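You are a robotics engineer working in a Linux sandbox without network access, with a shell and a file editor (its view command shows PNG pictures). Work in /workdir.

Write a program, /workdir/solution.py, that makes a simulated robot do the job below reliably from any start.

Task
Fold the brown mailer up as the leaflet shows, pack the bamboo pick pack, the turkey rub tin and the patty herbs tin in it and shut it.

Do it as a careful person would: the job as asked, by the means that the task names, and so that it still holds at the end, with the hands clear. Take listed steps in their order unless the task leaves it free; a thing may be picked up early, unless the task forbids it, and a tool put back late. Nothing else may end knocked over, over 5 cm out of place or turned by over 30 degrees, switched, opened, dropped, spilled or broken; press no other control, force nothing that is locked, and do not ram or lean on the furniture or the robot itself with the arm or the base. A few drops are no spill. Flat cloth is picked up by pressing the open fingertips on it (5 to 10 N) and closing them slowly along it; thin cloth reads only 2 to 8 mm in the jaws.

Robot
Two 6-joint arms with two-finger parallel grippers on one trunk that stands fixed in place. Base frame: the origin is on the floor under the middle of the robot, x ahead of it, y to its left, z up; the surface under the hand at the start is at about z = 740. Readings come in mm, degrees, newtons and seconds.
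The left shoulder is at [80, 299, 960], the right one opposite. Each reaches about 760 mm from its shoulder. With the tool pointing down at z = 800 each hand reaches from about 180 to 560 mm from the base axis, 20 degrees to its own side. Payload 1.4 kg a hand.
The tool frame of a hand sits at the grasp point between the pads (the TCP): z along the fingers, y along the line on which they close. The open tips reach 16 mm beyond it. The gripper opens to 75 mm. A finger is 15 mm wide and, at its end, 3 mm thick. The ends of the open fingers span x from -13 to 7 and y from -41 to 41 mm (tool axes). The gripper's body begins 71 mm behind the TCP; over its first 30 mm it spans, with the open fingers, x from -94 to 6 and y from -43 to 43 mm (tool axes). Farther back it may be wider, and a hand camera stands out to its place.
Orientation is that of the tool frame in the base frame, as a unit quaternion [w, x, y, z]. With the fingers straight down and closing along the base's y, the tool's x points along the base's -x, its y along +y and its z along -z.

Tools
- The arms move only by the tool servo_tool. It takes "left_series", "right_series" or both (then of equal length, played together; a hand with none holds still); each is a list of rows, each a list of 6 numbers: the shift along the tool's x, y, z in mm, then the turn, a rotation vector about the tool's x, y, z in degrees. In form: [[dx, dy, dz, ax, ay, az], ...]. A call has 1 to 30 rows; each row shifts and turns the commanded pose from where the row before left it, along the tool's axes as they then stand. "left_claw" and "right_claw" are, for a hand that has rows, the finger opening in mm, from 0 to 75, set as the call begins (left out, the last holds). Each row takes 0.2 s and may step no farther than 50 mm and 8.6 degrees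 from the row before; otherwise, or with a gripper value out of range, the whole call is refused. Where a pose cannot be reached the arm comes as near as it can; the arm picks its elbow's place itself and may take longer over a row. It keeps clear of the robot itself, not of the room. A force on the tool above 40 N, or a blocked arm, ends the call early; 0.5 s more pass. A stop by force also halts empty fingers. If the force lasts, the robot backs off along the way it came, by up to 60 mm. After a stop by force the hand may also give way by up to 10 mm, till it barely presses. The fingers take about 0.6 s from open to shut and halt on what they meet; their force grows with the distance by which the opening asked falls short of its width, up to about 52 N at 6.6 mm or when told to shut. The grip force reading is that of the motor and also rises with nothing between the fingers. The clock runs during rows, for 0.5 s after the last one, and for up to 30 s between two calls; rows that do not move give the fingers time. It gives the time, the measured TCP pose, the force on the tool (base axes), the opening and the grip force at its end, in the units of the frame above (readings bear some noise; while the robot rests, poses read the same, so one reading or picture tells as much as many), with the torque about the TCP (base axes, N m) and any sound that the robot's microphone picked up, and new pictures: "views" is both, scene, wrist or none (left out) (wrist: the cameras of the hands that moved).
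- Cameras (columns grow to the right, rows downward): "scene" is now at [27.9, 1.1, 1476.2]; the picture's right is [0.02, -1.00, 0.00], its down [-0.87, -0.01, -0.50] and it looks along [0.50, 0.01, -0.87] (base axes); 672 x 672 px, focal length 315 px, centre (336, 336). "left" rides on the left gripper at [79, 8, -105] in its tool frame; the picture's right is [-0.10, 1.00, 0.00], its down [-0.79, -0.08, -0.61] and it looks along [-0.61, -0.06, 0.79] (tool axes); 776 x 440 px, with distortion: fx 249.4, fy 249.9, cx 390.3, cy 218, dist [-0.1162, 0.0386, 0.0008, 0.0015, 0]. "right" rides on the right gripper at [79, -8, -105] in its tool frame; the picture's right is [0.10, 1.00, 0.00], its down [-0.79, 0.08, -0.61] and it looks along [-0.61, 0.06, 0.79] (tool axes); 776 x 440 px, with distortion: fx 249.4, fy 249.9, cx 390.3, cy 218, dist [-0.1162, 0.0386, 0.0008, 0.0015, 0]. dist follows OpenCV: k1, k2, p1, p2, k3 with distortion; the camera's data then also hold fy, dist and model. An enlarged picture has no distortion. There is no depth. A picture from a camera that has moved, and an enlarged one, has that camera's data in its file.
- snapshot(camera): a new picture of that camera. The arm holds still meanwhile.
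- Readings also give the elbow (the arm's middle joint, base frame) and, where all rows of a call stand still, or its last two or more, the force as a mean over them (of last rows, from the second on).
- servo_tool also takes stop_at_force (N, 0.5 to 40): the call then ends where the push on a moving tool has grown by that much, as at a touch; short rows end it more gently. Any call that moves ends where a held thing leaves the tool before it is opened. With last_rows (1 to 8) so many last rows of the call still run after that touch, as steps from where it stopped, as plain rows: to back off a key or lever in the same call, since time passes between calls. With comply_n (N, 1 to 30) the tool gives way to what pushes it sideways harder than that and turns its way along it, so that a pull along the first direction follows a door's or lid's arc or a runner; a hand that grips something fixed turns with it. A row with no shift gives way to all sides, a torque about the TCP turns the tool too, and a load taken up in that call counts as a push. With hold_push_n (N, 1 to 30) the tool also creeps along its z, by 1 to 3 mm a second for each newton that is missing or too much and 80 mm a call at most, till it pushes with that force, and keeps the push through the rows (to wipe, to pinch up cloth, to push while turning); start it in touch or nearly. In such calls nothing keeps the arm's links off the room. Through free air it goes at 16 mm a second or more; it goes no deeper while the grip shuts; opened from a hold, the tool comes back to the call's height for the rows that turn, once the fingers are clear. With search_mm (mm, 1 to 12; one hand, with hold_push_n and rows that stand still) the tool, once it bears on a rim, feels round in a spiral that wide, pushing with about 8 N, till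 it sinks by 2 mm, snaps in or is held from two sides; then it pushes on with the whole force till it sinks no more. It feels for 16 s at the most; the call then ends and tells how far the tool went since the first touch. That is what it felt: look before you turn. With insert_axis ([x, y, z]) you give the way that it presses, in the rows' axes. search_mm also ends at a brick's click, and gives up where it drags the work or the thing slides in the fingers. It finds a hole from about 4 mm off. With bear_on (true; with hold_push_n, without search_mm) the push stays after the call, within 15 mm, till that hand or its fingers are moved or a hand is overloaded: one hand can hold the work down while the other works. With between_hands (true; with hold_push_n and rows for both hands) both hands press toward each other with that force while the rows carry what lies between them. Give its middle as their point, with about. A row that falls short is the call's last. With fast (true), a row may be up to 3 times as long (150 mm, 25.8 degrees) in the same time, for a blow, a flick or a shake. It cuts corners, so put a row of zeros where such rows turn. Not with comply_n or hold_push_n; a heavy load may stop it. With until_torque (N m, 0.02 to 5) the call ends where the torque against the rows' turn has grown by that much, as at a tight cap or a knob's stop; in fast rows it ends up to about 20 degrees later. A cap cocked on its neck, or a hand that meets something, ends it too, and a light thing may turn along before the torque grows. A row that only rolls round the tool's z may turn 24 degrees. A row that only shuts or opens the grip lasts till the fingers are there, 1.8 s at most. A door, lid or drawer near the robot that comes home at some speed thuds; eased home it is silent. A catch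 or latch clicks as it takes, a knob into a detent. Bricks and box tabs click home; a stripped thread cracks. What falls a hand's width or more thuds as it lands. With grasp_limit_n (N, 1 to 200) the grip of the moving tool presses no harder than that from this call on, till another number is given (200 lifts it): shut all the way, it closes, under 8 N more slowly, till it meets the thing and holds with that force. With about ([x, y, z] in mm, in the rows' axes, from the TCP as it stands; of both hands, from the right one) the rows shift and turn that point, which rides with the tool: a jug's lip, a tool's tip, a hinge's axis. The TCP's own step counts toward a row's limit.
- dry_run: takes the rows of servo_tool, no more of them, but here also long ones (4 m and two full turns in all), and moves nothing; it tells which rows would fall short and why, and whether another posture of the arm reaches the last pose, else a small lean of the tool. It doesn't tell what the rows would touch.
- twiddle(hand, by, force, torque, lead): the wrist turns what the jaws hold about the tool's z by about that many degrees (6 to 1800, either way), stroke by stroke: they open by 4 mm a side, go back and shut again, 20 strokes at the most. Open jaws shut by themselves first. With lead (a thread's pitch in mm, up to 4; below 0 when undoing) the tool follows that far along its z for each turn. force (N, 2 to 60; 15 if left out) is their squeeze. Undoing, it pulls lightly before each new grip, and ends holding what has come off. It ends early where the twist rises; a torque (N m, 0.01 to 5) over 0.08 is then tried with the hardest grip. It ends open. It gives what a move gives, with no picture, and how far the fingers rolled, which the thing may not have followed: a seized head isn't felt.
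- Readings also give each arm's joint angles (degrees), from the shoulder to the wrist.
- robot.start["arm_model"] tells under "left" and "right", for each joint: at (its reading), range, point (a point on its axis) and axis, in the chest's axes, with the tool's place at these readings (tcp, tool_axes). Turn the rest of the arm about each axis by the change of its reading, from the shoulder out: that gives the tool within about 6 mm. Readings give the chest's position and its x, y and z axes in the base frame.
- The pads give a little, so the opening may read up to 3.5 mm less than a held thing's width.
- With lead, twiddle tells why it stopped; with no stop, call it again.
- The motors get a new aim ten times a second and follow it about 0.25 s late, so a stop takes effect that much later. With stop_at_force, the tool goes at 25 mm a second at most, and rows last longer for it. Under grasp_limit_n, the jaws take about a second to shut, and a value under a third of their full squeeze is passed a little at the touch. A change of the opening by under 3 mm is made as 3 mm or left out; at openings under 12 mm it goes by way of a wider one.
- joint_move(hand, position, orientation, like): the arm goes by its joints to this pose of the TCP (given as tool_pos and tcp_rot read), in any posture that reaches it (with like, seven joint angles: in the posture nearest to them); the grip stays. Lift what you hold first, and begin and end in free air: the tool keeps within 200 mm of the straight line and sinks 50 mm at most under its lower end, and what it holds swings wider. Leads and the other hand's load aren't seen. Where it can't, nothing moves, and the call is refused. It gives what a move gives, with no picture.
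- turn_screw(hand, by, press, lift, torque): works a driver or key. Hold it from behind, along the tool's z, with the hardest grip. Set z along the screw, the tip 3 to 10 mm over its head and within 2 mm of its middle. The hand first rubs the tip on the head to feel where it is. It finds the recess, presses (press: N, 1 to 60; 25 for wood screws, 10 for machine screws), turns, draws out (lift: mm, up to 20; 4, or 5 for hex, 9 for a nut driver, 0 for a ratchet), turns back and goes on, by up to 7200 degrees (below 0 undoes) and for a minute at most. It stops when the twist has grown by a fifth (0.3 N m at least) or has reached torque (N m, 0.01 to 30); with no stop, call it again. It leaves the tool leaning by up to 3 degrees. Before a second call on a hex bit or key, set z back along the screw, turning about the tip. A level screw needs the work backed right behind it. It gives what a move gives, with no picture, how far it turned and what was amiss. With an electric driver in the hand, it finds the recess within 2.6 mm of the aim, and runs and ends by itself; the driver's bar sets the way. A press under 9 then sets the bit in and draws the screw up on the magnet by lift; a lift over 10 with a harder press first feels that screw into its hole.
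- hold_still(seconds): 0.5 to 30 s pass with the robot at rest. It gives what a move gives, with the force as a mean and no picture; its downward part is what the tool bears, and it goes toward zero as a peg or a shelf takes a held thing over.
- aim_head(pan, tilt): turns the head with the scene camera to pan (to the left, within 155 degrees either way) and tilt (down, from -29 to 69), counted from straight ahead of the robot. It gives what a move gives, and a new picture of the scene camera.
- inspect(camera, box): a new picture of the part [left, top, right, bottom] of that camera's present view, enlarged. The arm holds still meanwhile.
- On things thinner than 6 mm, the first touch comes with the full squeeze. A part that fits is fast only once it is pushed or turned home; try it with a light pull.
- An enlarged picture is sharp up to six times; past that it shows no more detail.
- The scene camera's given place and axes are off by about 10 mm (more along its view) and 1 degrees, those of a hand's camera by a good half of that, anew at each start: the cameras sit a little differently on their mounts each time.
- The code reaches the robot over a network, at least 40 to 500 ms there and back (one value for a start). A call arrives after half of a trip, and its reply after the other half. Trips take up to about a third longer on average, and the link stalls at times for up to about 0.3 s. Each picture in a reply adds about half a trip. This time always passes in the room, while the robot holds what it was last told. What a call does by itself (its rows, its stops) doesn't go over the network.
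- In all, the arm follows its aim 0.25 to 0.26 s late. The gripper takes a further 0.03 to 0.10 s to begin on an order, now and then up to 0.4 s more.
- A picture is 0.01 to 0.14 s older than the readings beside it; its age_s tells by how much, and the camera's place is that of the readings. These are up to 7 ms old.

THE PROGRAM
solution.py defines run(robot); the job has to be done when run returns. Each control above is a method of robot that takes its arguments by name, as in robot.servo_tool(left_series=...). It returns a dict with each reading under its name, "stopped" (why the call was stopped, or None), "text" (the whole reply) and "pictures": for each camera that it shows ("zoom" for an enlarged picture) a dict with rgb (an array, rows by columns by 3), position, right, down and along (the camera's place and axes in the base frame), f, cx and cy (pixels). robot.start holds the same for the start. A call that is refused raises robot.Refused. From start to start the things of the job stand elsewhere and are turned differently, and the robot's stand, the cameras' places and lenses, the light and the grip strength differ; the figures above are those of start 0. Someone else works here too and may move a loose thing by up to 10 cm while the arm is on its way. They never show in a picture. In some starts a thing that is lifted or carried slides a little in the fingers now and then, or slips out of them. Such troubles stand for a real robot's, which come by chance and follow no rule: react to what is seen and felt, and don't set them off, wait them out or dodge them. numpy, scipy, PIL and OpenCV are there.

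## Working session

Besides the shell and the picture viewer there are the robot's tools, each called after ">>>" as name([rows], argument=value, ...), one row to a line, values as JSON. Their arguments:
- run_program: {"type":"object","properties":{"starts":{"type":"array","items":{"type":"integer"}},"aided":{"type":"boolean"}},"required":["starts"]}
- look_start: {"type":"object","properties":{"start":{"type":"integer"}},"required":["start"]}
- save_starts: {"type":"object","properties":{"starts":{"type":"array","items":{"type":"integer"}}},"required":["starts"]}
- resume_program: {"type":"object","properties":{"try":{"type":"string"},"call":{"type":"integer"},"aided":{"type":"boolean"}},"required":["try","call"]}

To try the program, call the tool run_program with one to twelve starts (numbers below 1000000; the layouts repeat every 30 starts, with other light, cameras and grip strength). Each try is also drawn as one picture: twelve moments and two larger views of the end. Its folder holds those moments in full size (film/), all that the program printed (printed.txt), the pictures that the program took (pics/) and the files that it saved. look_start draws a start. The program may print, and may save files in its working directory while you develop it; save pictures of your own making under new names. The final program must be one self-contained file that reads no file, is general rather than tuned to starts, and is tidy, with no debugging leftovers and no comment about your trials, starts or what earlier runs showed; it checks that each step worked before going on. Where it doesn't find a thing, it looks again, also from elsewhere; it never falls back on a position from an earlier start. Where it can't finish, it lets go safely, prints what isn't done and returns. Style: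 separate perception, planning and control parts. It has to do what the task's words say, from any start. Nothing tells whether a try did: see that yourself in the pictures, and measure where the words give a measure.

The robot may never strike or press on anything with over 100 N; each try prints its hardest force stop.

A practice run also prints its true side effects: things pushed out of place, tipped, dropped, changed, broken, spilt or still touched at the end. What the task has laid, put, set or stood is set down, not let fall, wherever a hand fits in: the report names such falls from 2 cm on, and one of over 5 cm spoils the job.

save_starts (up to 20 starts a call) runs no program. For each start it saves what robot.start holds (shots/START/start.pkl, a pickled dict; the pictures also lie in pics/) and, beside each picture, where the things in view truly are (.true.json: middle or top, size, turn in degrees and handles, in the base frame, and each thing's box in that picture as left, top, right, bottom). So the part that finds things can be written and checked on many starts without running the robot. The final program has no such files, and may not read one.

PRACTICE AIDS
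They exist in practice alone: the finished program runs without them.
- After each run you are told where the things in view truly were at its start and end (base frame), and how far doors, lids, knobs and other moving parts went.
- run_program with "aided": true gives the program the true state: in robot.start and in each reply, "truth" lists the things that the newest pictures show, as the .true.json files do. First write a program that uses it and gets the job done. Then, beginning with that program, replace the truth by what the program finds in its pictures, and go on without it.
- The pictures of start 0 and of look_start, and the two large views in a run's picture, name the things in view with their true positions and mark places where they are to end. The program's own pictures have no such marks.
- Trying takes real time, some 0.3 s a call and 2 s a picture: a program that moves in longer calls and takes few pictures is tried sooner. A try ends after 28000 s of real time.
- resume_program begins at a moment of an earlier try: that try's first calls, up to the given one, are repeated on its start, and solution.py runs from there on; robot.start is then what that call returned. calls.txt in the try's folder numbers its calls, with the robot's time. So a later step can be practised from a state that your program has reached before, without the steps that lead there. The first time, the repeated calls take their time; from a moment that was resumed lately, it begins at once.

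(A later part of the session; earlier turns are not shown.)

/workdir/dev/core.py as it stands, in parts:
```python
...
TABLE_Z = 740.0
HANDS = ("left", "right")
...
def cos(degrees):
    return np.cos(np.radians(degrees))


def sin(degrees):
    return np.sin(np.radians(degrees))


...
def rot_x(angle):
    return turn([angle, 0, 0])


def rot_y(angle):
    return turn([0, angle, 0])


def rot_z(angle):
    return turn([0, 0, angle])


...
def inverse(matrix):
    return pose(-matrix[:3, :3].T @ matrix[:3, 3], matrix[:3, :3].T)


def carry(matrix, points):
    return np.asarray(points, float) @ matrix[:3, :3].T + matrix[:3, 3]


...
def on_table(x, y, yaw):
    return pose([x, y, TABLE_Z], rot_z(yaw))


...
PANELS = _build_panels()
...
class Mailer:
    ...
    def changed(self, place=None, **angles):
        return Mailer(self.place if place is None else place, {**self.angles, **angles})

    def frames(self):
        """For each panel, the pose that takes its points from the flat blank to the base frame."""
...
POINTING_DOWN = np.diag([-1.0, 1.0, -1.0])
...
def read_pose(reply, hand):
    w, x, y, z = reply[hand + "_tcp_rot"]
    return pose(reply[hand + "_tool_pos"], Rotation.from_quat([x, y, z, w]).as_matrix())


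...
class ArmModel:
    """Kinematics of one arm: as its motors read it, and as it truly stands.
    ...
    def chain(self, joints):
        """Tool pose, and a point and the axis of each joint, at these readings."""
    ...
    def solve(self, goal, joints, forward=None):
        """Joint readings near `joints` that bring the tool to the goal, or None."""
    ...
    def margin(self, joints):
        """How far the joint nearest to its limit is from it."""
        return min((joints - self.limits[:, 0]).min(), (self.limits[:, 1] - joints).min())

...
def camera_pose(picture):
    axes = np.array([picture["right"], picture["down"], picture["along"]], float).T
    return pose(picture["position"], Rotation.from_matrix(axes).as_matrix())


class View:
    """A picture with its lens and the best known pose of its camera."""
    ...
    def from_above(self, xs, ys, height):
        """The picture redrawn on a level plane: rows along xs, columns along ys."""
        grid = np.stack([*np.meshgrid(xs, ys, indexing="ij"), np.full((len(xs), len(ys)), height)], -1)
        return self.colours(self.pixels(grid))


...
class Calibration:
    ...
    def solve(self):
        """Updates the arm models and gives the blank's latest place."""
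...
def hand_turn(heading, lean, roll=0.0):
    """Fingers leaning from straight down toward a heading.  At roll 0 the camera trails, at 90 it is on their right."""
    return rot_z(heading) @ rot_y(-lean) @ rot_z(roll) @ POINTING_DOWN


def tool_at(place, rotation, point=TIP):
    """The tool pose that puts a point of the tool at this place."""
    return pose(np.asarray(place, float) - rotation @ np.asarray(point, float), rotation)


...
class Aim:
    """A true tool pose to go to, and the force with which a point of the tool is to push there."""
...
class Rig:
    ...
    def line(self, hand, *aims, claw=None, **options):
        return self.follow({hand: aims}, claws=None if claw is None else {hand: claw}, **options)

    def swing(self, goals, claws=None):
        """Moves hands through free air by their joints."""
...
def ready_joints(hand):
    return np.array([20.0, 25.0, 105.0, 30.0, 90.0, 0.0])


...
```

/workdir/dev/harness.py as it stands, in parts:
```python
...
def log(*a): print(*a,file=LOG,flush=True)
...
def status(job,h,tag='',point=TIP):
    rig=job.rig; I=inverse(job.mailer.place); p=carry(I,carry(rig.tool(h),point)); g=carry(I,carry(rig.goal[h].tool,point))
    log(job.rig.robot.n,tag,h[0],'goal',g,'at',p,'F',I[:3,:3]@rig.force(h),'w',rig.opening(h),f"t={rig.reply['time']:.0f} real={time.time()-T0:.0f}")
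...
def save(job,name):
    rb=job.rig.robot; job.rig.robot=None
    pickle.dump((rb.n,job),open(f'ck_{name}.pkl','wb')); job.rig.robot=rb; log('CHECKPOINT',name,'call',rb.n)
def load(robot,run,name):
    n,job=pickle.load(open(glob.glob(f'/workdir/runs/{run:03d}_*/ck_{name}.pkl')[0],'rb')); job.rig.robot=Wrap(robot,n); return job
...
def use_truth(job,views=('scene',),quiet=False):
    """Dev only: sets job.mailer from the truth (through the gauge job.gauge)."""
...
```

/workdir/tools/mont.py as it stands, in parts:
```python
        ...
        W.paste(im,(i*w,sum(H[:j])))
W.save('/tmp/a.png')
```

```bash
cd /workdir; cat src/40_plan.py src/50_control.py src/60_job.py dev/harness.py tools/mock.py tools/build.py
```

```text
# ======================================================================================
# Planning: hand poses
# ======================================================================================

def hand_turn(heading, lean, roll=0.0):
    """Fingers leaning from straight down toward a heading.  At roll 0 the camera trails, at 90 it is on their right."""
    return rot_z(heading) @ rot_y(-lean) @ rot_z(roll) @ POINTING_DOWN


def tool_at(place, rotation, point=TIP):
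    """The tool pose that puts a point of the tool at this place."""
    return pose(np.asarray(place, float) - rotation @ np.asarray(point, float), rotation)


def outward(hand):
    return 1 if hand == "left" else -1


def parked(hand):
    return tool_at([270, outward(hand) * 400, 950], hand_turn(0, 0))


def calibration_poses(hand, place):
    """Varied poses from which the hand camera sees much of the blank."""
    side = outward(hand)
    middle = carry(place, [0, 40, 0])
    middle[0] = np.clip(middle[0], 400, 480)
    settings = [(-30, 70, 110, 20, 10, 10), (-20, 60, 80, 45, 40, -60), (40, -20, 100, 45, 20, 50),
                (0, 100, 80, 80, 35, 85), (-60, -30, 90, 20, 25, -75), (50, 40, 120, 10, 35, 0),
                (-10, -50, 80, 60, 10, -20)]
    return [tool_at(middle + [dx, side * dy, height], hand_turn(-side * heading, lean, side * roll))
            for dx, dy, height, heading, lean, roll in settings]


# ======================================================================================
# Control
# ======================================================================================

class Aim:
    """A true tool pose to go to, and the force with which a point of the tool is to push there."""

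    def __init__(self, tool, force=(0, 0, 0), point=TIP):
        self.tool, self.force, self.point = tool, np.array(force, float), np.array(point, float)


class Rig:
    """The robot: moves the hands to true poses and takes pictures."""

    def __init__(self, robot):
        self.robot = robot
        self.reply = start = robot.start
        self.arms, self.sent, self.goal, self.joints, self.trim = {}, {}, {}, {}, {}
        for hand in HANDS:
            seat = inverse(read_pose(start, hand)) @ camera_pose(start["pictures"][hand])
            self.arms[hand] = ArmModel(start["arm_model"][hand], np.array(start["chest position"]), seat)
            self._start_from_reading(hand)
        self.scene_seat = np.eye(4)

    # -- readings --

    def read_joints(self, hand):
        arm, rounded = self.arms[hand], read_joints(self.reply, hand)
        exact = arm.solve(read_pose(self.reply, hand), rounded, arm.as_read)
        return rounded if exact is None else exact

    def tool(self, hand):
        return self.arms[hand].truly(self.read_joints(hand))

    def opening(self, hand):
        return self.reply[hand + "_grip_width"]

    def force(self, hand):
        return np.array(self.reply[hand + "_ft_force"])

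    def view(self, camera, box=None):
        if box is None:
            picture = self.robot.snapshot(camera=camera)["pictures"][camera]
        else:
            picture = self.robot.inspect(camera=camera, box=[int(value) for value in box])["pictures"]["zoom"]
        return self.view_of(picture, camera)

    def view_of(self, picture, camera):
        if camera == "scene":
            return View(picture, camera_pose(picture) @ self.scene_seat, camera)
        return View(picture, self.tool(camera) @ self.arms[camera].seat(), camera, self.read_joints(camera))

    # -- moves --

    def _start_from_reading(self, hand):
        self.sent[hand] = read_pose(self.reply, hand)
        self.joints[hand] = self.read_joints(hand)
        self.goal[hand] = Aim(self.tool(hand))
        self.trim[hand] = np.zeros(6)

    def models_changed(self):
        for hand in HANDS:
            goal = self.goal[hand]
            self.goal[hand] = Aim(self.arms[hand].truly(self.joints[hand]), goal.force, goal.point)

    def _play(self, aims, claws=None, **options):
        """Sends each hand through its list of joint aims, one to a row.  False if it was cut short."""
        count = max(len(series) for series in aims.values())
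        options.update({hand + "_claw": float(claw) for hand, claw in (claws or {}).items()})
        for first in range(0, count, 30):
            for hand, series in aims.items():
                rows = []
                for index in range(first, min(first + 30, count)):
                    target = self.arms[hand].as_read(series[min(index, len(series) - 1)])
                    step = inverse(self.sent[hand]) @ target
                    rows.append([float(value) for value in (*step[:3, 3], *turn_vector(step))])
                    self.sent[hand] = target
                options[hand + "_series"] = rows
            self.reply = self.robot.servo_tool(**options)
            short = any("out of reach" in key for key in self.reply)
            if short or self.reply["stopped"]:
                self.reply = self.robot.hold_still(seconds=0.5)
                for hand in aims:
                    self._start_from_reading(hand)
                return False
        return True

    def _joint_aim(self, hand, joints, aim):
        return joints + self.arms[hand].yield_to(joints, aim.force, aim.point) + self.trim[hand]

    def _row_count(self, hand, a, b, speed):
        step = difference(b.tool, a.tool)
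        travel = np.linalg.norm(carry(b.tool, b.point) - carry(a.tool, b.point)) + 3 * np.linalg.norm(b.force - a.force)
        return int(np.ceil(max(travel / (0.2 * speed), np.linalg.norm(step[:3]) / 40, np.linalg.norm(step[3:]) / 7, 1)))

    def follow(self, paths, speed=120, claws=None, wait=0, **options):
        """Moves hands along straight lines through their aims; several hands pass theirs at the same time."""
        paths = {hand: [aim if isinstance(aim, Aim) else Aim(aim) for aim in path] for hand, path in paths.items()}
        series = {hand: [] for hand in paths}
        last = {hand: self.goal[hand] for hand in paths}
        joints = {hand: self.joints[hand] for hand in paths}
        for index in range(max(len(path) for path in paths.values())):
            ends = {hand: path[min(index, len(path) - 1)] for hand, path in paths.items()}
            count = max(self._row_count(hand, last[hand], ends[hand], speed) for hand in paths)
            for hand, end in ends.items():
                centre = pose(end.point)
                for share in np.arange(1, count + 1) / count:
                    tool = blend(last[hand].tool @ centre, end.tool @ centre, share) @ inverse(centre)
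                    joints[hand] = self.arms[hand].solve(tool, joints[hand])
                    if joints[hand] is None or self.arms[hand].margin(joints[hand]) < 0:
                        raise Trouble(f"the {hand} hand can't reach {np.round(tool[:3, 3])}")
                    force = last[hand].force + share * (end.force - last[hand].force)
                    series[hand].append(self._joint_aim(hand, joints[hand], Aim(tool, force, end.point)))
            last = ends
        self.goal.update(last)
        self.joints.update(joints)
        return self._play({hand: rows + rows[-1:] * wait for hand, rows in series.items()}, claws, **options)

    def line(self, hand, *aims, claw=None, **options):
        return self.follow({hand: aims}, claws=None if claw is None else {hand: claw}, **options)

    def swing(self, goals, claws=None):
        """Moves hands through free air by their joints."""
        series = {}
        for hand, goal in goals.items():
            arm, start = self.arms[hand], self.joints[hand]
            end = arm.solve(goal, ready_joints(hand))
            if end is None or arm.margin(end) < 0:
                raise Trouble(f"the {hand} hand can't reach {np.round(goal[:3, 3])}")
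            probes = [arm.as_read(start + share * (end - start)) for share in np.linspace(0, 1, 11)]
            steps = np.array([difference(b, a) for a, b in zip(probes, probes[1:])])
            count = int(np.ceil(10 * max(np.linalg.norm(steps[:, :3], axis=1).max() / 40,
                                         np.linalg.norm(steps[:, 3:], axis=1).max() / 7.5, 0.1)))
            series[hand] = [start + share * (end - start) for share in np.arange(1, count + 1) / count]
            self.goal[hand], self.joints[hand], self.trim[hand] = Aim(goal), end, np.zeros(6)
        return self._play(series, claws)

    def settle(self, *hands, within=1.0, tries=3):
        """Trims away what friction has left between free hands and their goals."""
        for _ in range(tries):
            off = [hand for hand in hands
                   if np.linalg.norm(carry(self.tool(hand), TIP) - carry(self.goal[hand].tool, TIP)) > within]
            if not off:
                return
            for hand in off:
                self.trim[hand] += np.clip(0.7 * (self.joints[hand] - self.read_joints(hand)), -1.5, 1.5)
            self.follow({hand: [self.goal[hand]] for hand in off})


def ready_joints(hand):
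    return np.array([20.0, 25.0, 105.0, 30.0, 90.0, 0.0])


# ======================================================================================
# The job
# ======================================================================================

def other(hand):
    return "right" if hand == "left" else "left"


class Job:
    def __init__(self, robot):
        self.rig = Rig(robot)
        self.calibration = Calibration(self.rig.arms)
        self.mailer = None

    def park(self, *hands):
        self.rig.swing({hand: parked(hand) for hand in hands})

    def find_mailer(self):
        place = find_blank(self.rig.view("scene"))
        if place is None:
            raise Trouble("the flat mailer was not found")
        self.mailer = Mailer(place)

    def calibrate(self):
        rig = self.rig
        self.calibration.blank_lies_at(self.mailer.place)
        for hand in HANDS:
            for goal in calibration_poses(hand, self.mailer.place):
                try:
                    rig.swing({hand: goal}, claws={hand: 75})
                except Trouble:
                    continue
                view = rig.view(hand)
                self.calibration.add_fingertips(view, rig.opening(hand))
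                sighting = fit_blank(view, self.mailer.place)
                if sighting is not None:
                    self.calibration.add_sighting(view, sighting)
            self.park(hand)
        self.mailer = Mailer(self.calibration.solve())
        rig.models_changed()


import sys, os, time, pickle, glob
import core
from core import *
np.set_printoptions(precision=1,suppress=True,linewidth=200)
MOCK=False
LOG=open('log.txt','a'); T0=time.time()
def log(*a): print(*a,file=LOG,flush=True)
class Wrap:
    def __init__(s,robot,n=0): s.r=robot; s.n=n; s.start=robot.start; s.Refused=robot.Refused; s.last=robot.start; s.truth={}
    def __getattr__(s,k):
        def f(**kw):
            s.n+=1; r=getattr(s.r,k)(**kw); s.last=r
            for t in r.get('truth') or []: s.truth[t['name']]=t
            sh=[q for q in r if 'out of reach' in q]
            if sh or r.get('stopped'): log('  !!',s.n,k,r.get('stopped'),[(q[:5],str(r[q])[:150]) for q in sh])
            snd=[l for l in r['text'].split('\n') if 'sound' in l or 'click' in l or 'heard' in l]
            if snd: log('  sound',s.n,snd)
            return r
        return f
def truth(job,r=None):
    r=r or job.rig.robot.last; o=''
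    for t in r.get('truth') or []:
        n=t['name']
        if n=='brown mailer': o=f"box {t['centre']} {t['yaw']:.0f} tilt {t['tilt']} "+o
        elif 'now' in t: o+=f"{''.join(w[0] for w in n.split()[2:])}={t['now']:.0f} " if abs(t['now'])>.5 else ''
    log('   T',job.rig.robot.n,o)
def status(job,h,tag='',point=TIP):
    rig=job.rig; I=inverse(job.mailer.place); p=carry(I,carry(rig.tool(h),point)); g=carry(I,carry(rig.goal[h].tool,point))
    log(job.rig.robot.n,tag,h[0],'goal',g,'at',p,'F',I[:3,:3]@rig.force(h),'w',rig.opening(h),f"t={rig.reply['time']:.0f} real={time.time()-T0:.0f}")
def zoom(job,half=260,at=(0,40,30)):
    rig=job.rig; v=job.scene0; c=v.pixels(carry(job.mailer.place,at)); d=np.linalg.norm(carry(job.mailer.place,at)-v.camera[:3,3]); k=half*v.focal[0]/d
    w=rig.view('scene',[c[0]-k,c[1]-k,c[0]+k,c[1]+k]); truth(job); return w
def save(job,name):
    rb=job.rig.robot; job.rig.robot=None
    pickle.dump((rb.n,job),open(f'ck_{name}.pkl','wb')); job.rig.robot=rb; log('CHECKPOINT',name,'call',rb.n)
def load(robot,run,name):
    n,job=pickle.load(open(glob.glob(f'/workdir/runs/{run:03d}_*/ck_{name}.pkl')[0],'rb')); job.rig.robot=Wrap(robot,n); return job
NAMES={'front wall':'front','back wall':'back','lid':'lid','tuck flap':'tuck'}
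for a,b in (('front ear','front_ear'),('back ear','back_ear'),('outer wall','outer'),('wall top','rim'),('inner wall','inner'),('lid wing','wing')):
    NAMES['right '+a]=b+'+'; NAMES['left '+a]=b+'-'
def true_mailer(things,old=None):
    """Mailer in the true base frame from a truth list."""
    ang={}; src=[];dst=[]
    for t in things:
        if 'now' in t: ang[NAMES[t['name'][13:]]]=t['now']
    m=[t for t in things if t['name']=='brown mailer']
    if m: place=on_table(*m[0]['centre'][:2],m[0]['yaw'])
    else: place=old.place
    ml=Mailer(place,{**(old.angles if old else {}),**ang})
    piv={'front':(0,-56.4),'back':(0,56.4),'outer+':(98.2,0),'outer-':(-98.2,0)}
    for t in things:
        n=NAMES.get(t['name'][13:])
        if n in piv: src.append(piv[n]); dst.append(t['pivot'][:2])
    if m: src.append((0,0)); dst.append(m[0]['centre'][:2])
    if len(src)>=3:
        f=lambda v:np.r_[(np.array(src)@rot_z(v[2])[:2,:2].T+v[:2]-dst).ravel(),wrap(v[2]-yaw_of(place))]
        ml.place=on_table(*minimise(f,[*place[:2,3],yaw_of(place)],3))
    return ml,ang
def fmt(a): return ' '.join(f'{k}={v:.0f}' for k,v in a.items() if abs(v)>.7)
def use_truth(job,views=('scene',),quiet=False):
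    """Dev only: sets job.mailer from the truth (through the gauge job.gauge)."""
    if MOCK: return
    things={}
    for v in views:
        if v=='scene':
            c=job.scene0.pixels(carry(job.mailer.place,(0,40,30))); k=95
            job.rig.view('scene',[c[0]-k,c[1]-k,c[0]+k,c[1]+k])
        else: job.rig.view(v)
        for t in job.rig.robot.last.get('truth') or []: things[t['name']]=t
    old=Mailer(inverse(job.gauge)@job.mailer.place,job.mailer.angles)
    ml,ang=true_mailer(list(things.values()),old); job.mailer=Mailer(job.gauge@ml.place,ml.angles); m=things.get('brown mailer',{})
    if not quiet: log('   T',job.rig.robot.n,job.mailer.place[:2,3],f'{yaw_of(job.mailer.place):.1f}','z',m.get('centre',[0,0,0])[2],'tilt',m.get('tilt'),fmt(ang))
"""Runs solution.py against a perfect kinematic robot without pictures: catches reach errors."""
import sys,os,pickle,glob,runpy,traceback; sys.path.insert(0,'/workdir/dev'); os.chdir('/tmp'); open('log.txt','w')
import harness, core
from core import *
class Mock:
    Refused=Exception; start=None
    def bind(s,job): s.rig=job.rig; s.T=dict(job.rig.sent); s.q={h:job.rig.read_joints(h) for h in HANDS}; s.w={h:job.rig.opening(h) for h in HANDS}; s.t=0
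    def reply(s):
        r=dict(stopped=None,text='',time=s.t,pictures={})
        for h in HANDS:
            x,y,z,w=Rotation.from_matrix(s.T[h][:3,:3]).as_quat(); q=s.q[h]
            r.update({h+'_tool_pos':s.T[h][:3,3],h+'_tcp_rot':[w,x,y,z],h+'_joint angles':[q[0],q[1],0,*q[2:]],h+'_grip_width':s.w[h],h+'_ft_force':[0,0,0],h+'_finger_force':0})
        return r
    def servo_tool(s,**k):
        for h in HANDS:
            for row in k.get(h+'_series',[]):
                assert np.linalg.norm(row[:3])<=50 and np.linalg.norm(row[3:])<=8.6,row
                s.T[h]=s.T[h]@twist(np.array(row)); a=s.rig.arms[h]; q=a.solve(s.T[h],s.q[h],a.as_read); s.q[h]=s.q[h] if q is None else q
            s.w[h]=k.get(h+'_claw',s.w[h])
        s.t+=.7+.2*max(len(k.get(h+'_series',[])) for h in HANDS)
        return s.reply()
    def hold_still(s,**k): return s.reply()
    def snapshot(s,camera,box=None):
        p=dict(rgb=np.zeros((8,8,3),np.uint8),position=[0,0,1500],right=[0,-1,0],down=[-1,0,0],along=[0,0,-1],f=300,cx=4,cy=4); r=s.reply(); r['pictures']={camera:p,'zoom':p}; return r
    inspect=snapshot
m=Mock(); load0=harness.load
def load(robot,*a):
    job=load0(robot,*a); m.bind(job); return job
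harness.load=load; harness.MOCK=True
try: runpy.run_path('/workdir/solution.py')['run'](m); print('mock ok',round(m.t),'s')
except Exception as e: print('MOCK FAIL',[f'{os.path.basename(f.filename)}:{f.lineno}' for f in traceback.extract_tb(e.__traceback__)[4:]],repr(e))
import glob
s=''.join(open(f).read() for f in sorted(glob.glob('/workdir/src/*.py'))).rstrip()+'\n'
open('/workdir/dev/core.py','w').write(s)
```

>>> resume_program(try="008_start14", call=28, aided=true)

```text
start 14: the program ran to its end; ended at 81 s after 29 calls; force stops 0; side effects: kit is still touched; picture: runs/013_start14/film.png
truly, at the start (base frame, mm): brown mailer middle [439.0, 76.0, 741.0], turned -91.0 degrees; bamboo pick pack middle [556.0, -266.0, 749.0], turned -41.0 degrees; brown mailer inside top [443.0, 76.0, 743.0], turned -91.0 degrees; turkey rub tin middle [604.0, 272.0, 750.0], turned 77.0 degrees; patty herbs tin middle [692.0, 356.0, 750.0], turned 65.0 degrees; brown mailer right front ear middle [350.0, -42.0, 741.0], turned to -0.0 degrees (shut 90.0, open 0.0); brown mailer left inner wall middle [444.0, 275.0, 741.0], turned to 0.0 degrees (shut 90.0, open 0.0); brown mailer left front ear middle [356.0, 198.0, 741.0], turned to -0.0 degrees (shut 90.0, open 0.0); brown mailer left wall top middle [443.0, 241.0, 741.0], turned to 0.0 degrees (shut 90.0, open 0.0); brown mailer right inner wall middle [434.0, -123.0, 741.0], turned to 0.0 degrees (shut 90.0, open 0.0); brown mailer right wall top middle [435.0, -89.0, 741.0], turned to 0.0 degrees (shut 90.0, open 0.0); brown mailer left outer wall middle [443.0, 206.0, 741.0], turned to -0.0 degrees (shut 90.0, open 0.0); brown mailer right outer wall middle [436.0, -54.0, 741.0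], turned to -0.0 degrees (shut 90.0, open 0.0); brown mailer front wall middle [352.0, 78.0, 741.0], turned to -0.0 degrees (shut 90.0, open 0.0); brown mailer left back ear middle [529.0, 194.0, 741.0], turned to 0.0 degrees (shut 90.0, open 0.0); brown mailer right back ear middle [523.0, -46.0, 741.0], turned to 0.0 degrees (shut 90.0, open 0.0)
truly, at the end (base frame, mm): brown mailer middle [440.0, 77.0, 741.0], turned -92.0 degrees; bamboo pick pack middle [556.0, -266.0, 749.0], turned -41.0 degrees; brown mailer inside top [444.0, 76.0, 743.0], turned -92.0 degrees; turkey rub tin middle [604.0, 272.0, 750.0], turned 77.0 degrees; patty herbs tin middle [692.0, 356.0, 750.0], turned 65.0 degrees; brown mailer back wall middle [528.0, 74.0, 742.0], turned to 0.0 degrees (shut 90.0, open 0.0); brown mailer front wall middle [352.0, 79.0, 742.0], turned to 0.0 degrees (shut 90.0, open 0.0); brown mailer right outer wall middle [436.0, -53.0, 742.0], turned to 0.0 degrees (shut 90.0, open 0.0); brown mailer right back ear middle [523.0, -46.0, 742.0], turned to 0.0 degrees (shut 90.0, open 0.0); brown mailer left back ear middle [530.0, 194.0, 742.0], turned to 0.0 degrees (shut 90.0, open 0.0); brown mailer right front ear middle [350.0, -41.0, 742.0], turned to 0.0 degrees (shut 90.0, open 0.0); brown mailer left lid wing middle [618.0, 181.0, 742.0], turned to 0.0 degrees (shut 90.0, open 0.0); brown mailer right wall top middle [435.0, -88.0, 742.0], turned to -0.0 degrees (shut 90.0, open 0.0); brown mailer left outer wall middle [444.0, 206.0, 742.0], turned to 0.0 degrees (shut 90.0, open 0.0); brown mailer lid middle [615.0, 71.0, 742.0], turned to -0.0 degrees (shut 90.0, open 0.0); brown mailer left front ear middle [357.0, 199.0, 742.0], turned to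 0.0 degrees (shut 90.0, open 0.0)
truly, parts that move: brown mailer right front ear turns from 90 (shut) to 0 (open) degrees: -0 at the start, -0 to -0 on the way, 0 at the end; brown mailer left inner wall turns from 90 (shut) to 0 (open) degrees: 0 at the start, 0 to 0 on the way, 0 at the end; brown mailer left front ear turns from 90 (shut) to 0 (open) degrees: -0 at the start, -0 to -0 on the way, 0 at the end; brown mailer left wall top turns from 90 (shut) to 0 (open) degrees: 0 at the start, 0 to 0 on the way, 0 at the end; brown mailer right inner wall turns from 90 (shut) to 0 (open) degrees: 0 at the start, 0 to 0 on the way, 0 at the end; brown mailer right wall top turns from 90 (shut) to 0 (open) degrees: 0 at the start, 0 to 0 on the way, -0 at the end; brown mailer left outer wall turns from 90 (shut) to 0 (open) degrees: -0 at the start, -0 to -0 on the way, 0 at the end; brown mailer right outer wall turns from 90 (shut) to 0 (open) degrees: -0 at the start, -0 to -0 on the way, 0 at the end
```

```bash
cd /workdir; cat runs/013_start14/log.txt
```

```text
36  l goal [-151.8  182.     1. ] at [-151.8  179.6    1.3] F [-0.  -2.6  3.7] w 75.1 t=67 real=17
   T 39 [426.   71.1] -92.5 z 741.0 tilt 0 
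39  l goal [-143.   180.2    1. ] at [-138.1  178.3    2.4] F [-3.8 -1.2  3.6] w 75.1 t=68 real=22
   T 42 [426.2  71.1] -92.5 z 741.0 tilt 0 wing-=2
42  l goal [-142.8  179.2   16.6] at [-138.5  178.4    6.1] F [-4.1  2.1 -0.4] w 75.1 t=70 real=25
   T 45 [426.2  71.1] -92.5 z 741.0 tilt 0 
45  l goal [-141.5  174.8   38.5] at [-113.1  169.2   27.6] F [ 1.   4.5 -0.3] w 75.1 t=72 real=29
   T 48 [426.4  71.1] -92.5 z 741.0 tilt 0 
48  l goal [-139.7  162.5   66.1] at [-112.3  158.4   54.7] F [ 0.5  1.2 -0.1] w 75.1 t=74 real=33
   T 51 [426.4  71.1] -92.5 z 741.0 tilt 0 
51  l goal [-139.6  143.9   89.1] at [-111.7  140.7   80.1] F [1.  4.3 0. ] w 75.1 t=77 real=37
   T 54 [426.4  71.3] -92.5 z 741.0 tilt 0 
54  l goal [-139.1  119.7  107.8] at [-113.4  118.9  102.9] F [0.4 1.8 0.1] w 75.1 t=79 real=42
   T 57 [426.4  71.3] -92.5 z 741.0 tilt 0 
57  l goal [-162.6  112.5  112.7] at [-158.5  112.9  107.1] F [-0.3  0.6  0.3] w 75.1 t=81 real=45
CHECKPOINT b1 call 57
```

View /workdir/runs/013_start14/film.png

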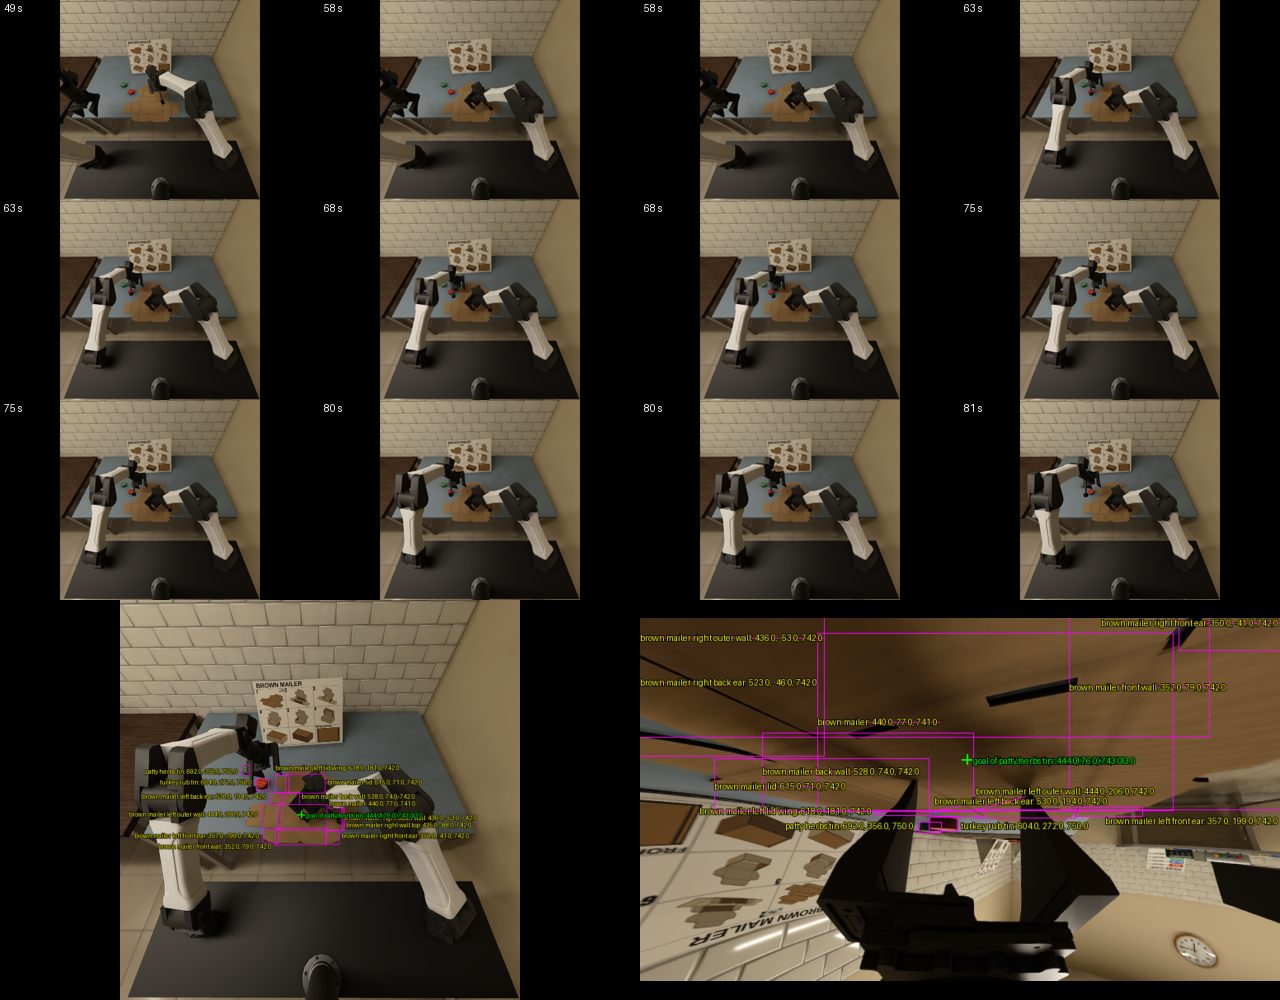

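```bash
cd /workdir; cat > dev/vis.py <<'EOF'
"""Offline hand model, clearances and drawings."""
import sys; sys.path.insert(0,'/workdir/dev')
from core import *
from scipy.spatial import cKDTree, ConvexHull
def finger_section(z): return np.interp(-z,[-16,0,20,50,71],[-7,-13,-32,-62,-94]), 3+0.22*(16-z)
def hand_parts(w,hand='left'):
    parts=[]; zs=[16,0,-20,-50,-71]
    for s in (-1,1):
        for a,b in zip(zs,zs[1:]):
            parts.append(('f+' if s>0 else 'f-',np.array([[x,s*y,z] for z in (a,b) for x in (finger_section(z)[0],6) for y in (w/2,w/2+finger_section(z)[1])])))
    box=lambda x0,x1,y0,y1,z0,z1:np.array([[x,y,z] for x in (x0,x1) for y in (y0,y1) for z in (z0,z1)],float)
    h=max(45,w/2+22); parts.append(('rail',box(-94,6,-h,h,-105,-71)))
    parts.append(('motor',np.array([[-44+32*cos(a),32*sin(a),z] for a in range(0,360,45) for z in (-105,-250)])))
    c=8 if hand=='left' else -8
    parts.append(('cam',box(70,100,c-16,c+16,-126,-95))); parts.append(('boom',box(-10,80,-14,14,-135,-115)))
    return parts
_cache={}
def hand_cloud(w,hand='left'):
    k=(round(w),hand)
    if k not in _cache:
        rng=np.random.default_rng(0); pts=[];names=[]
        for n,p in hand_parts(w,hand):
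            H=ConvexHull(p); q=[p]
            for t in H.simplices:
                a,b,c=p[t]; m=int(max(np.linalg.norm(b-a),np.linalg.norm(c-a),np.linalg.norm(c-b))/(3 if p[:,2].max()>-10 else 7))+1
                q.append(np.array([a+(b-a)*i/m+(c-a)*j/m for i in range(m+1) for j in range(m+1-i)]))
            q=np.unique(np.round(np.vstack(q)/(1 if p[:,2].max()>-10 else 2))*(1 if p[:,2].max()>-10 else 2),axis=0); pts.append(q); names+=[n]*len(q)
        _cache[k]=(np.vstack(pts),np.array(names))
    return _cache[k]
def panel_dist(p,panel):
    """signed-ish distance of points (flat frame) to the slab of a panel"""
    o=panel.outline; a=o; b=np.roll(o,-1,0); d=b-a
    r=p[:,None,:2]-a[None]; t=np.clip((r*d).sum(-1)/(d*d).sum(-1),0,1); e=np.linalg.norm(r-t[...,None]*d,axis=-1).min(1)
    cross=((a[None,:,1]>p[:,None,1])!=(b[None,:,1]>p[:,None,1]))&(p[:,None,0]<d[None,:,0]*(p[:,None,1]-a[None,:,1])/(d[None,:,1]+1e-12)+a[None,:,0])
    e[cross.sum(1)%2==1]=0; h=np.abs(p[:,2]-1.5)-1.5
    return np.where(e==0,h,np.hypot(e,np.maximum(h,0)))
def clear(tool,w,mailer,hand='left',limit=8,tipz=8):
    """{panel: (dist, part, tool point)} for what comes nearer than limit; tips (z>tipz) are listed apart"""
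    pts,names=hand_cloud(w,hand); P=carry(tool,pts); out={}
    for n,F in mailer.frames().items():
        q=carry(inverse(F),P); near=np.abs(q[:,2])<limit+3
        if not near.any(): continue
        d=panel_dist(q[near],PANELS[n]); tip=pts[near][:,2]>tipz
        for tag,m in (('',~tip),('@tip',tip)):
            if m.any() and d[m].min()<limit: i=np.flatnonzero(m)[d[m].argmin()]; out[n+tag]=(round(d[i],1),names[near][i],pts[near][i].round().astype(int).tolist())
    z=P[:,2]-TABLE_Z; m=pts[:,2]<=tipz
    if z[m].min()<limit: out['table']=(round(z[m].min(),1),names[m][z[m].argmin()])
    return out
def arm_cloud(arm,q,w,hand):
    tool,pts,_=arm.chain(q); c=[carry(tool,hand_cloud(w,hand)[0][::3])]; r=[np.zeros(len(c[0]))]
    for a,b in ((pts[2],pts[3]),(pts[3],pts[4])): c.append(a+np.linspace(0,1,15)[:,None]*(b-a)); r.append(np.full(15,40.))
    return np.vstack(c),np.concatenate(r)
def hands_gap(arms,qs,ws):
    (a,ra),(b,rb)=[arm_cloud(arms[h],qs[h],ws[h],h) for h in HANDS]; best=1e9
    for m in (rb==0,rb>0):
        d,i=cKDTree(b[m]).query(a); best=min(best,(d-ra-rb[m][i]).min())
    return best
def draw(mailer,tools,views=((-150,25),(-90,0),(180,0),(180,89)),size=330,span=460,centre=(0,30,70),extra=()):
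    """tools: list of (pose, opening, hand). views: (azimuth of the eye in the mailer frame, elevation)."""
    ims=[]; I=inverse(mailer.place)
    polys=[]
    for n,F in mailer.frames().items(): o=PANELS[n].outline; polys.append((carry(I@F,np.c_[o,np.full(len(o),1.5)]),(90,150,205),False))
    for T,w,h in tools:
        for n,p in hand_parts(w,h): polys.append((carry(I@T,p),(200,120,60) if h=='left' else (90,170,90),True))
    for p in extra: polys.append((np.asarray(p,float),(60,60,220),True))
    for az,el in views:
        eye=rot_z(az)@rot_y(-el)@[1,0,0]; r=rot_z(az)@[0,1,0]; u=np.cross(eye,r); im=np.full((size,size,3),255,np.uint8)
        for p,col,hull in sorted(polys,key=lambda t:t[0].mean(0)@eye):
            q=((np.c_[(p-centre)@r,-(p-centre)@u]*size/span+size/2)*8).astype(np.int32)
            if hull: q=cv2.convexHull(q)[:,0]
            o=im.copy(); cv2.fillPoly(o,[q],col,cv2.LINE_AA,3); im=cv2.addWeighted(o,.55,im,.45,0); cv2.polylines(im,[q],True,tuple(int(c*.5) for c in col),1,cv2.LINE_AA,3)
        ims.append(im)
    return np.hstack(ims)
def nominal_arms():
    import pickle; s=pickle.load(open('/workdir/shots/14/start.pkl','rb'))
    return {h:ArmModel(s['arm_model'][h],np.array(s['chest position']),inverse(read_pose(s,h))@camera_pose(s['pictures'][h])) for h in HANDS}
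ARMS=nominal_arms()
def reach(hand,T):
    a=ARMS[hand]; q=a.solve(T,ready_joints(hand),a.as_read)
    return (None,-99) if q is None else (q,round(a.margin(q)))
EOF
cat > solution.py <<'EOF'
import sys; sys.path.insert(0,'/workdir/dev')
from harness import *
def run(robot):
    job=load(robot,8,'cal'); rig=job.rig
    job.gauge=job.mailer.place@inverse(on_table(439.3,76,-91.2))
    M=job.mailer.place; P=lambda *p:carry(M,p); V=lambda *v:M[:3,:3]@v
    R=hand_turn(60,40,0); c=np.array([6,0,16.])
    rig.swing({'right':tool_at(P(10,20,40),R)}); rig.line('right',tool_at(P(10,20,6),R,c)); rig.line('right',Aim(tool_at(P(10,20,3),R,c),[0,0,-22]))
    save(job,'held')
    def see(): use_truth(job,('left',)); status(job,'left',point=c)
    c=np.array([6,37.5,17])
    for ramp,n in ((10,6),(15,8),(6,8)):
        log('ramp',ramp,n)
        R=M[:3,:3]@rot_y(-ramp)@rot_x(25)@rot_z(90)@POINTING_DOWN
        def A(back,wing,n=0,out=0,up=0,down=0):
            F=job.mailer.changed(job.mailer.place,back=back,lid=back*0.25 if back<40 else 10,**{'wing-':wing}).frames()['wing-']
            return Aim(tool_at(carry(F,[-141.8-out,178,1+up]),R,c),F[:3,:3]@[n,0,-down],c)
        rig.swing({'left':A(0,0,0,8,30).tool}); rig.line('left',A(0,0,0,8,6)); rig.line('left',A(0,0,0,8,down=4),speed=30); status(job,'left',point=c)
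        rig.line('left',A(0,0,n,down=4),speed=30); see()
        rig.line('left',A(0,0,n),A(4,6,n),speed=30); see()
        for b,w in ((8,12),(14,18),(24,20),(34,20),(45,20)):
            rig.line('left',A(b,w,n),speed=30); see()
            if job.mailer.angles['back']<1 and job.mailer.angles['wing-']<1: break
        else:
            rig.line('left',A(45,20,0,25)); see(); save(job,'b1'); return
        rig.line('left',A(b,w,0,20))
EOF
python3 tools/mock.py
```

```text
mock ok 36 s
```

>>> resume_program(try="008_start14", call=28, aided=true)

```text
start 14: the program ran to its end; ended at 91 s after 34 calls; force stops 0; side effects: kit is still touched; kit back is still touched; picture: runs/014_start14/film.png
truly, at the start (base frame, mm): brown mailer middle [439.0, 76.0, 741.0], turned -91.0 degrees; bamboo pick pack middle [556.0, -266.0, 749.0], turned -41.0 degrees; brown mailer inside top [443.0, 76.0, 743.0], turned -91.0 degrees; turkey rub tin middle [604.0, 272.0, 750.0], turned 77.0 degrees; patty herbs tin middle [692.0, 356.0, 750.0], turned 65.0 degrees; brown mailer right front ear middle [350.0, -42.0, 741.0], turned to -0.0 degrees (shut 90.0, open 0.0); brown mailer left inner wall middle [444.0, 275.0, 741.0], turned to 0.0 degrees (shut 90.0, open 0.0); brown mailer left front ear middle [356.0, 198.0, 741.0], turned to -0.0 degrees (shut 90.0, open 0.0); brown mailer left wall top middle [443.0, 241.0, 741.0], turned to 0.0 degrees (shut 90.0, open 0.0); brown mailer right inner wall middle [434.0, -123.0, 741.0], turned to 0.0 degrees (shut 90.0, open 0.0); brown mailer right wall top middle [435.0, -89.0, 741.0], turned to 0.0 degrees (shut 90.0, open 0.0); brown mailer left outer wall middle [443.0, 206.0, 741.0],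 turned to -0.0 degrees (shut 90.0, open 0.0); brown mailer right outer wall middle [436.0, -54.0, 741.0], turned to -0.0 degrees (shut 90.0, open 0.0); brown mailer front wall middle [352.0, 78.0, 741.0], turned to -0.0 degrees (shut 90.0, open 0.0); brown mailer left back ear middle [529.0, 194.0, 741.0], turned to 0.0 degrees (shut 90.0, open 0.0); brown mailer right back ear middle [523.0, -46.0, 741.0], turned to 0.0 degrees (shut 90.0, open 0.0)
truly, at the end (base frame, mm): brown mailer middle [442.0, 77.0, 741.0], turned -93.0 degrees; brown mailer inside top [446.0, 77.0, 743.0], turned -93.0 degrees; turkey rub tin middle [604.0, 272.0, 750.0], turned 77.0 degrees; patty herbs tin middle [692.0, 356.0, 750.0], turned 65.0 degrees; brown mailer back wall middle [530.0, 73.0, 741.0], turned to -0.0 degrees (shut 90.0, open 0.0); brown mailer front wall middle [354.0, 81.0, 742.0], turned to 0.0 degrees (shut 90.0, open 0.0); brown mailer right outer wall middle [436.0, -53.0, 742.0], turned to 0.1 degrees (shut 90.0, open 0.0); brown mailer right back ear middle [523.0, -47.0, 742.0], turned to 0.0 degrees (shut 90.0, open 0.0); brown mailer left back ear middle [534.0, 193.0, 742.0], turned to 0.0 degrees (shut 90.0, open 0.0); brown mailer left lid wing middle [621.0, 179.0, 743.0], turned to 2.5 degrees (shut 90.0, open 0.0); brown mailer right wall top middle [434.0, -88.0, 742.0], turned to -0.0 degrees (shut 90.0, open 0.0); brown mailer right front ear middle [349.0, -39.0, 742.0], turned to 0.0 degrees (shut 90.0, open 0.0); brown mailer left outer wall middle [448.0, 207.0, 742.0], turned to 0.0 degrees (shut 90.0, open 0.0); brown mailer lid middle [616.0, 69.0, 742.0], turned to 0.3 degrees (shut 90.0, open 0.0); brown mailer left wall top middle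 [449.0, 242.0, 742.0], turned to 0.0 degrees (shut 90.0, open 0.0); brown mailer left front ear middle [361.0, 201.0, 742.0], turned to 0.0 degrees (shut 90.0, open 0.0)
truly, parts that move: brown mailer right front ear turns from 90 (shut) to 0 (open) degrees: -0 at the start, -0 to -0 on the way, 0 at the end; brown mailer left inner wall turns from 90 (shut) to 0 (open) degrees: 0 at the start, 0 to 0 on the way, 0 at the end; brown mailer left front ear turns from 90 (shut) to 0 (open) degrees: -0 at the start, -0 to -0 on the way, 0 at the end; brown mailer left wall top turns from 90 (shut) to 0 (open) degrees: 0 at the start, 0 to 0 on the way, 0 at the end; brown mailer right inner wall turns from 90 (shut) to 0 (open) degrees: 0 at the start, 0 to 0 on the way, 0 at the end; brown mailer right wall top turns from 90 (shut) to 0 (open) degrees: 0 at the start, 0 to 0 on the way, -0 at the end; brown mailer left outer wall turns from 90 (shut) to 0 (open) degrees: -0 at the start, -0 to -0 on the way, 0 at the end; brown mailer right outer wall turns from 90 (shut) to 0 (open) degrees: -0 at the start, -0 to 0.1 on the way, 0.1 at the end
```

```bash
cd /workdir; cat runs/$(ls runs | tail -1)/log.txt
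```

```text
CHECKPOINT held call 31
ramp 10 6
34  l goal [-149.8  178.     1. ] at [-152.5  174.7    0.5] F [-0.4 -4.8  4.8] w 75.1 t=65 real=16
   T 36 [425.8  71.1] -92.2 z 741.0 tilt 0 
36  l goal [-142.1  177.2    1. ] at [-137.6  173.     1.1] F [-5.4 -2.4  5.4] w 75.1 t=67 real=20
   T 38 [426.2  71.1] -92.5 z 741.0 tilt 0 wing-=4
38  l goal [-142.5  176.    16.2] at [-138.2  173.7    7.1] F [-4.6  4.2 -1.4] w 75.1 t=69 real=24
   T 40 [426.2  71.1] -92.5 z 741.0 tilt 0 wing-=12 back=1 lid=1
40  l goal [-140.7  174.6   31.2] at [-137.1  173.2   18.6] F [-3.2  1.9 -1.6] w 75.1 t=71 real=27
   T 42 [426.4  71.1] -92.5 z 741.0 tilt 0 
42  l goal [-139.3  168.3   50.1] at [-107.8  161.5   40.4] F [ 0.2  1.  -0.2] w 75.1 t=72 real=30
ramp 15 8
46  l goal [-149.8  178.     1. ] at [-150.4  176.7    1.6] F [-0.2  1.   5.1] w 74.8 t=77 real=36
   T 48 [426.4  71.3] -92.5 z 741.0 tilt 0 
48  l goal [-141.6  178.     1. ] at [-136.5  175.7    1.8] F [-6.1  0.   5.6] w 75.1 t=79 real=40
   T 50 [427.6  71.7] -93.6 z 741.0 tilt 0 wing-=5
50  l goal [-144.3  173.4   16.2] at [-137.1  175.1    8.4] F [-6.2  0.4 -0.8] w 75.1 t=81 real=45
   T 52 [427.8  71.7] -93.6 z 741.0 tilt 0 wing-=15
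52  l goal [-140.7  174.4   31.2] at [-135.4  174.9   18. ] F [-5.2  0.8 -1.4] w 75.1 t=82 real=48
   T 54 [427.8  71.7] -93.6 z 741.0 tilt 0 wing-=2
54  l goal [-139.3  168.5   50.1] at [-95.5 159.5  38.8] F [ 0.1  3.2 -0.4] w 75.1 t=84 real=51
   T 56 [427.8  71.7] -93.6 z 741.0 tilt 0 wing-=2
56  l goal [-138.7  155.6   72.2] at [-96.2 148.8  63.6] F [-0.5  1.7 -0.4] w 75.1 t=86 real=54
   T 58 [427.8  71.7] -93.6 z 741.0 tilt 0 wing-=2
58  l goal [-138.7  139.5   89.8] at [-96.9 134.9  84.5] F [-0.3  2.9  0. ] w 75.1 t=88 real=57
   T 60 [427.8  71.7] -93.6 z 741.0 tilt 0 wing-=2
60  l goal [-138.7  119.6  104.5] at [-99.1 117.6 101.6] F [ 0.2  1.7 -0.4] w 75.1 t=90 real=61
   T 62 [427.8  71.7] -93.6 z 741.0 tilt 0 wing-=2
62  l goal [-162.2  112.6  109.4] at [-159.5  111.5  107.1] F [-0.3  3.6  0.5] w 75.1 t=91 real=63
CHECKPOINT b1 call 62
```

```bash
cd /workdir
cat > /tmp/lay.py <<'EOF'
import sys,json,pickle; sys.path.insert(0,'/workdir/dev')
from vis import *
ims=[]
for s in range(30):
    st=pickle.load(open(f'/workdir/shots/{s}/start.pkl','rb')); p=st['pictures']['scene']; v=View(p,camera_pose(p),'scene')
    im=np.nan_to_num(v.from_above(np.arange(1000,50,-5.),np.arange(650,-650,-5.),740)).clip(0,255).astype(np.uint8)[...,::-1].copy()
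    im=np.clip(im*(110/np.median(im[60:130,70:190])),0,255).astype(np.uint8)
    cv2.circle(im,(130,116),3,(0,0,255),-1); cv2.putText(im,str(s),(3,14),0,.5,(0,255,255),1); ims.append(im)
cv2.imwrite('/tmp/a.png',np.vstack([np.hstack(ims[i:i+6]) for i in range(0,30,6)]))
EOF
python3 /tmp/lay.py
```

```text
(no output)
```

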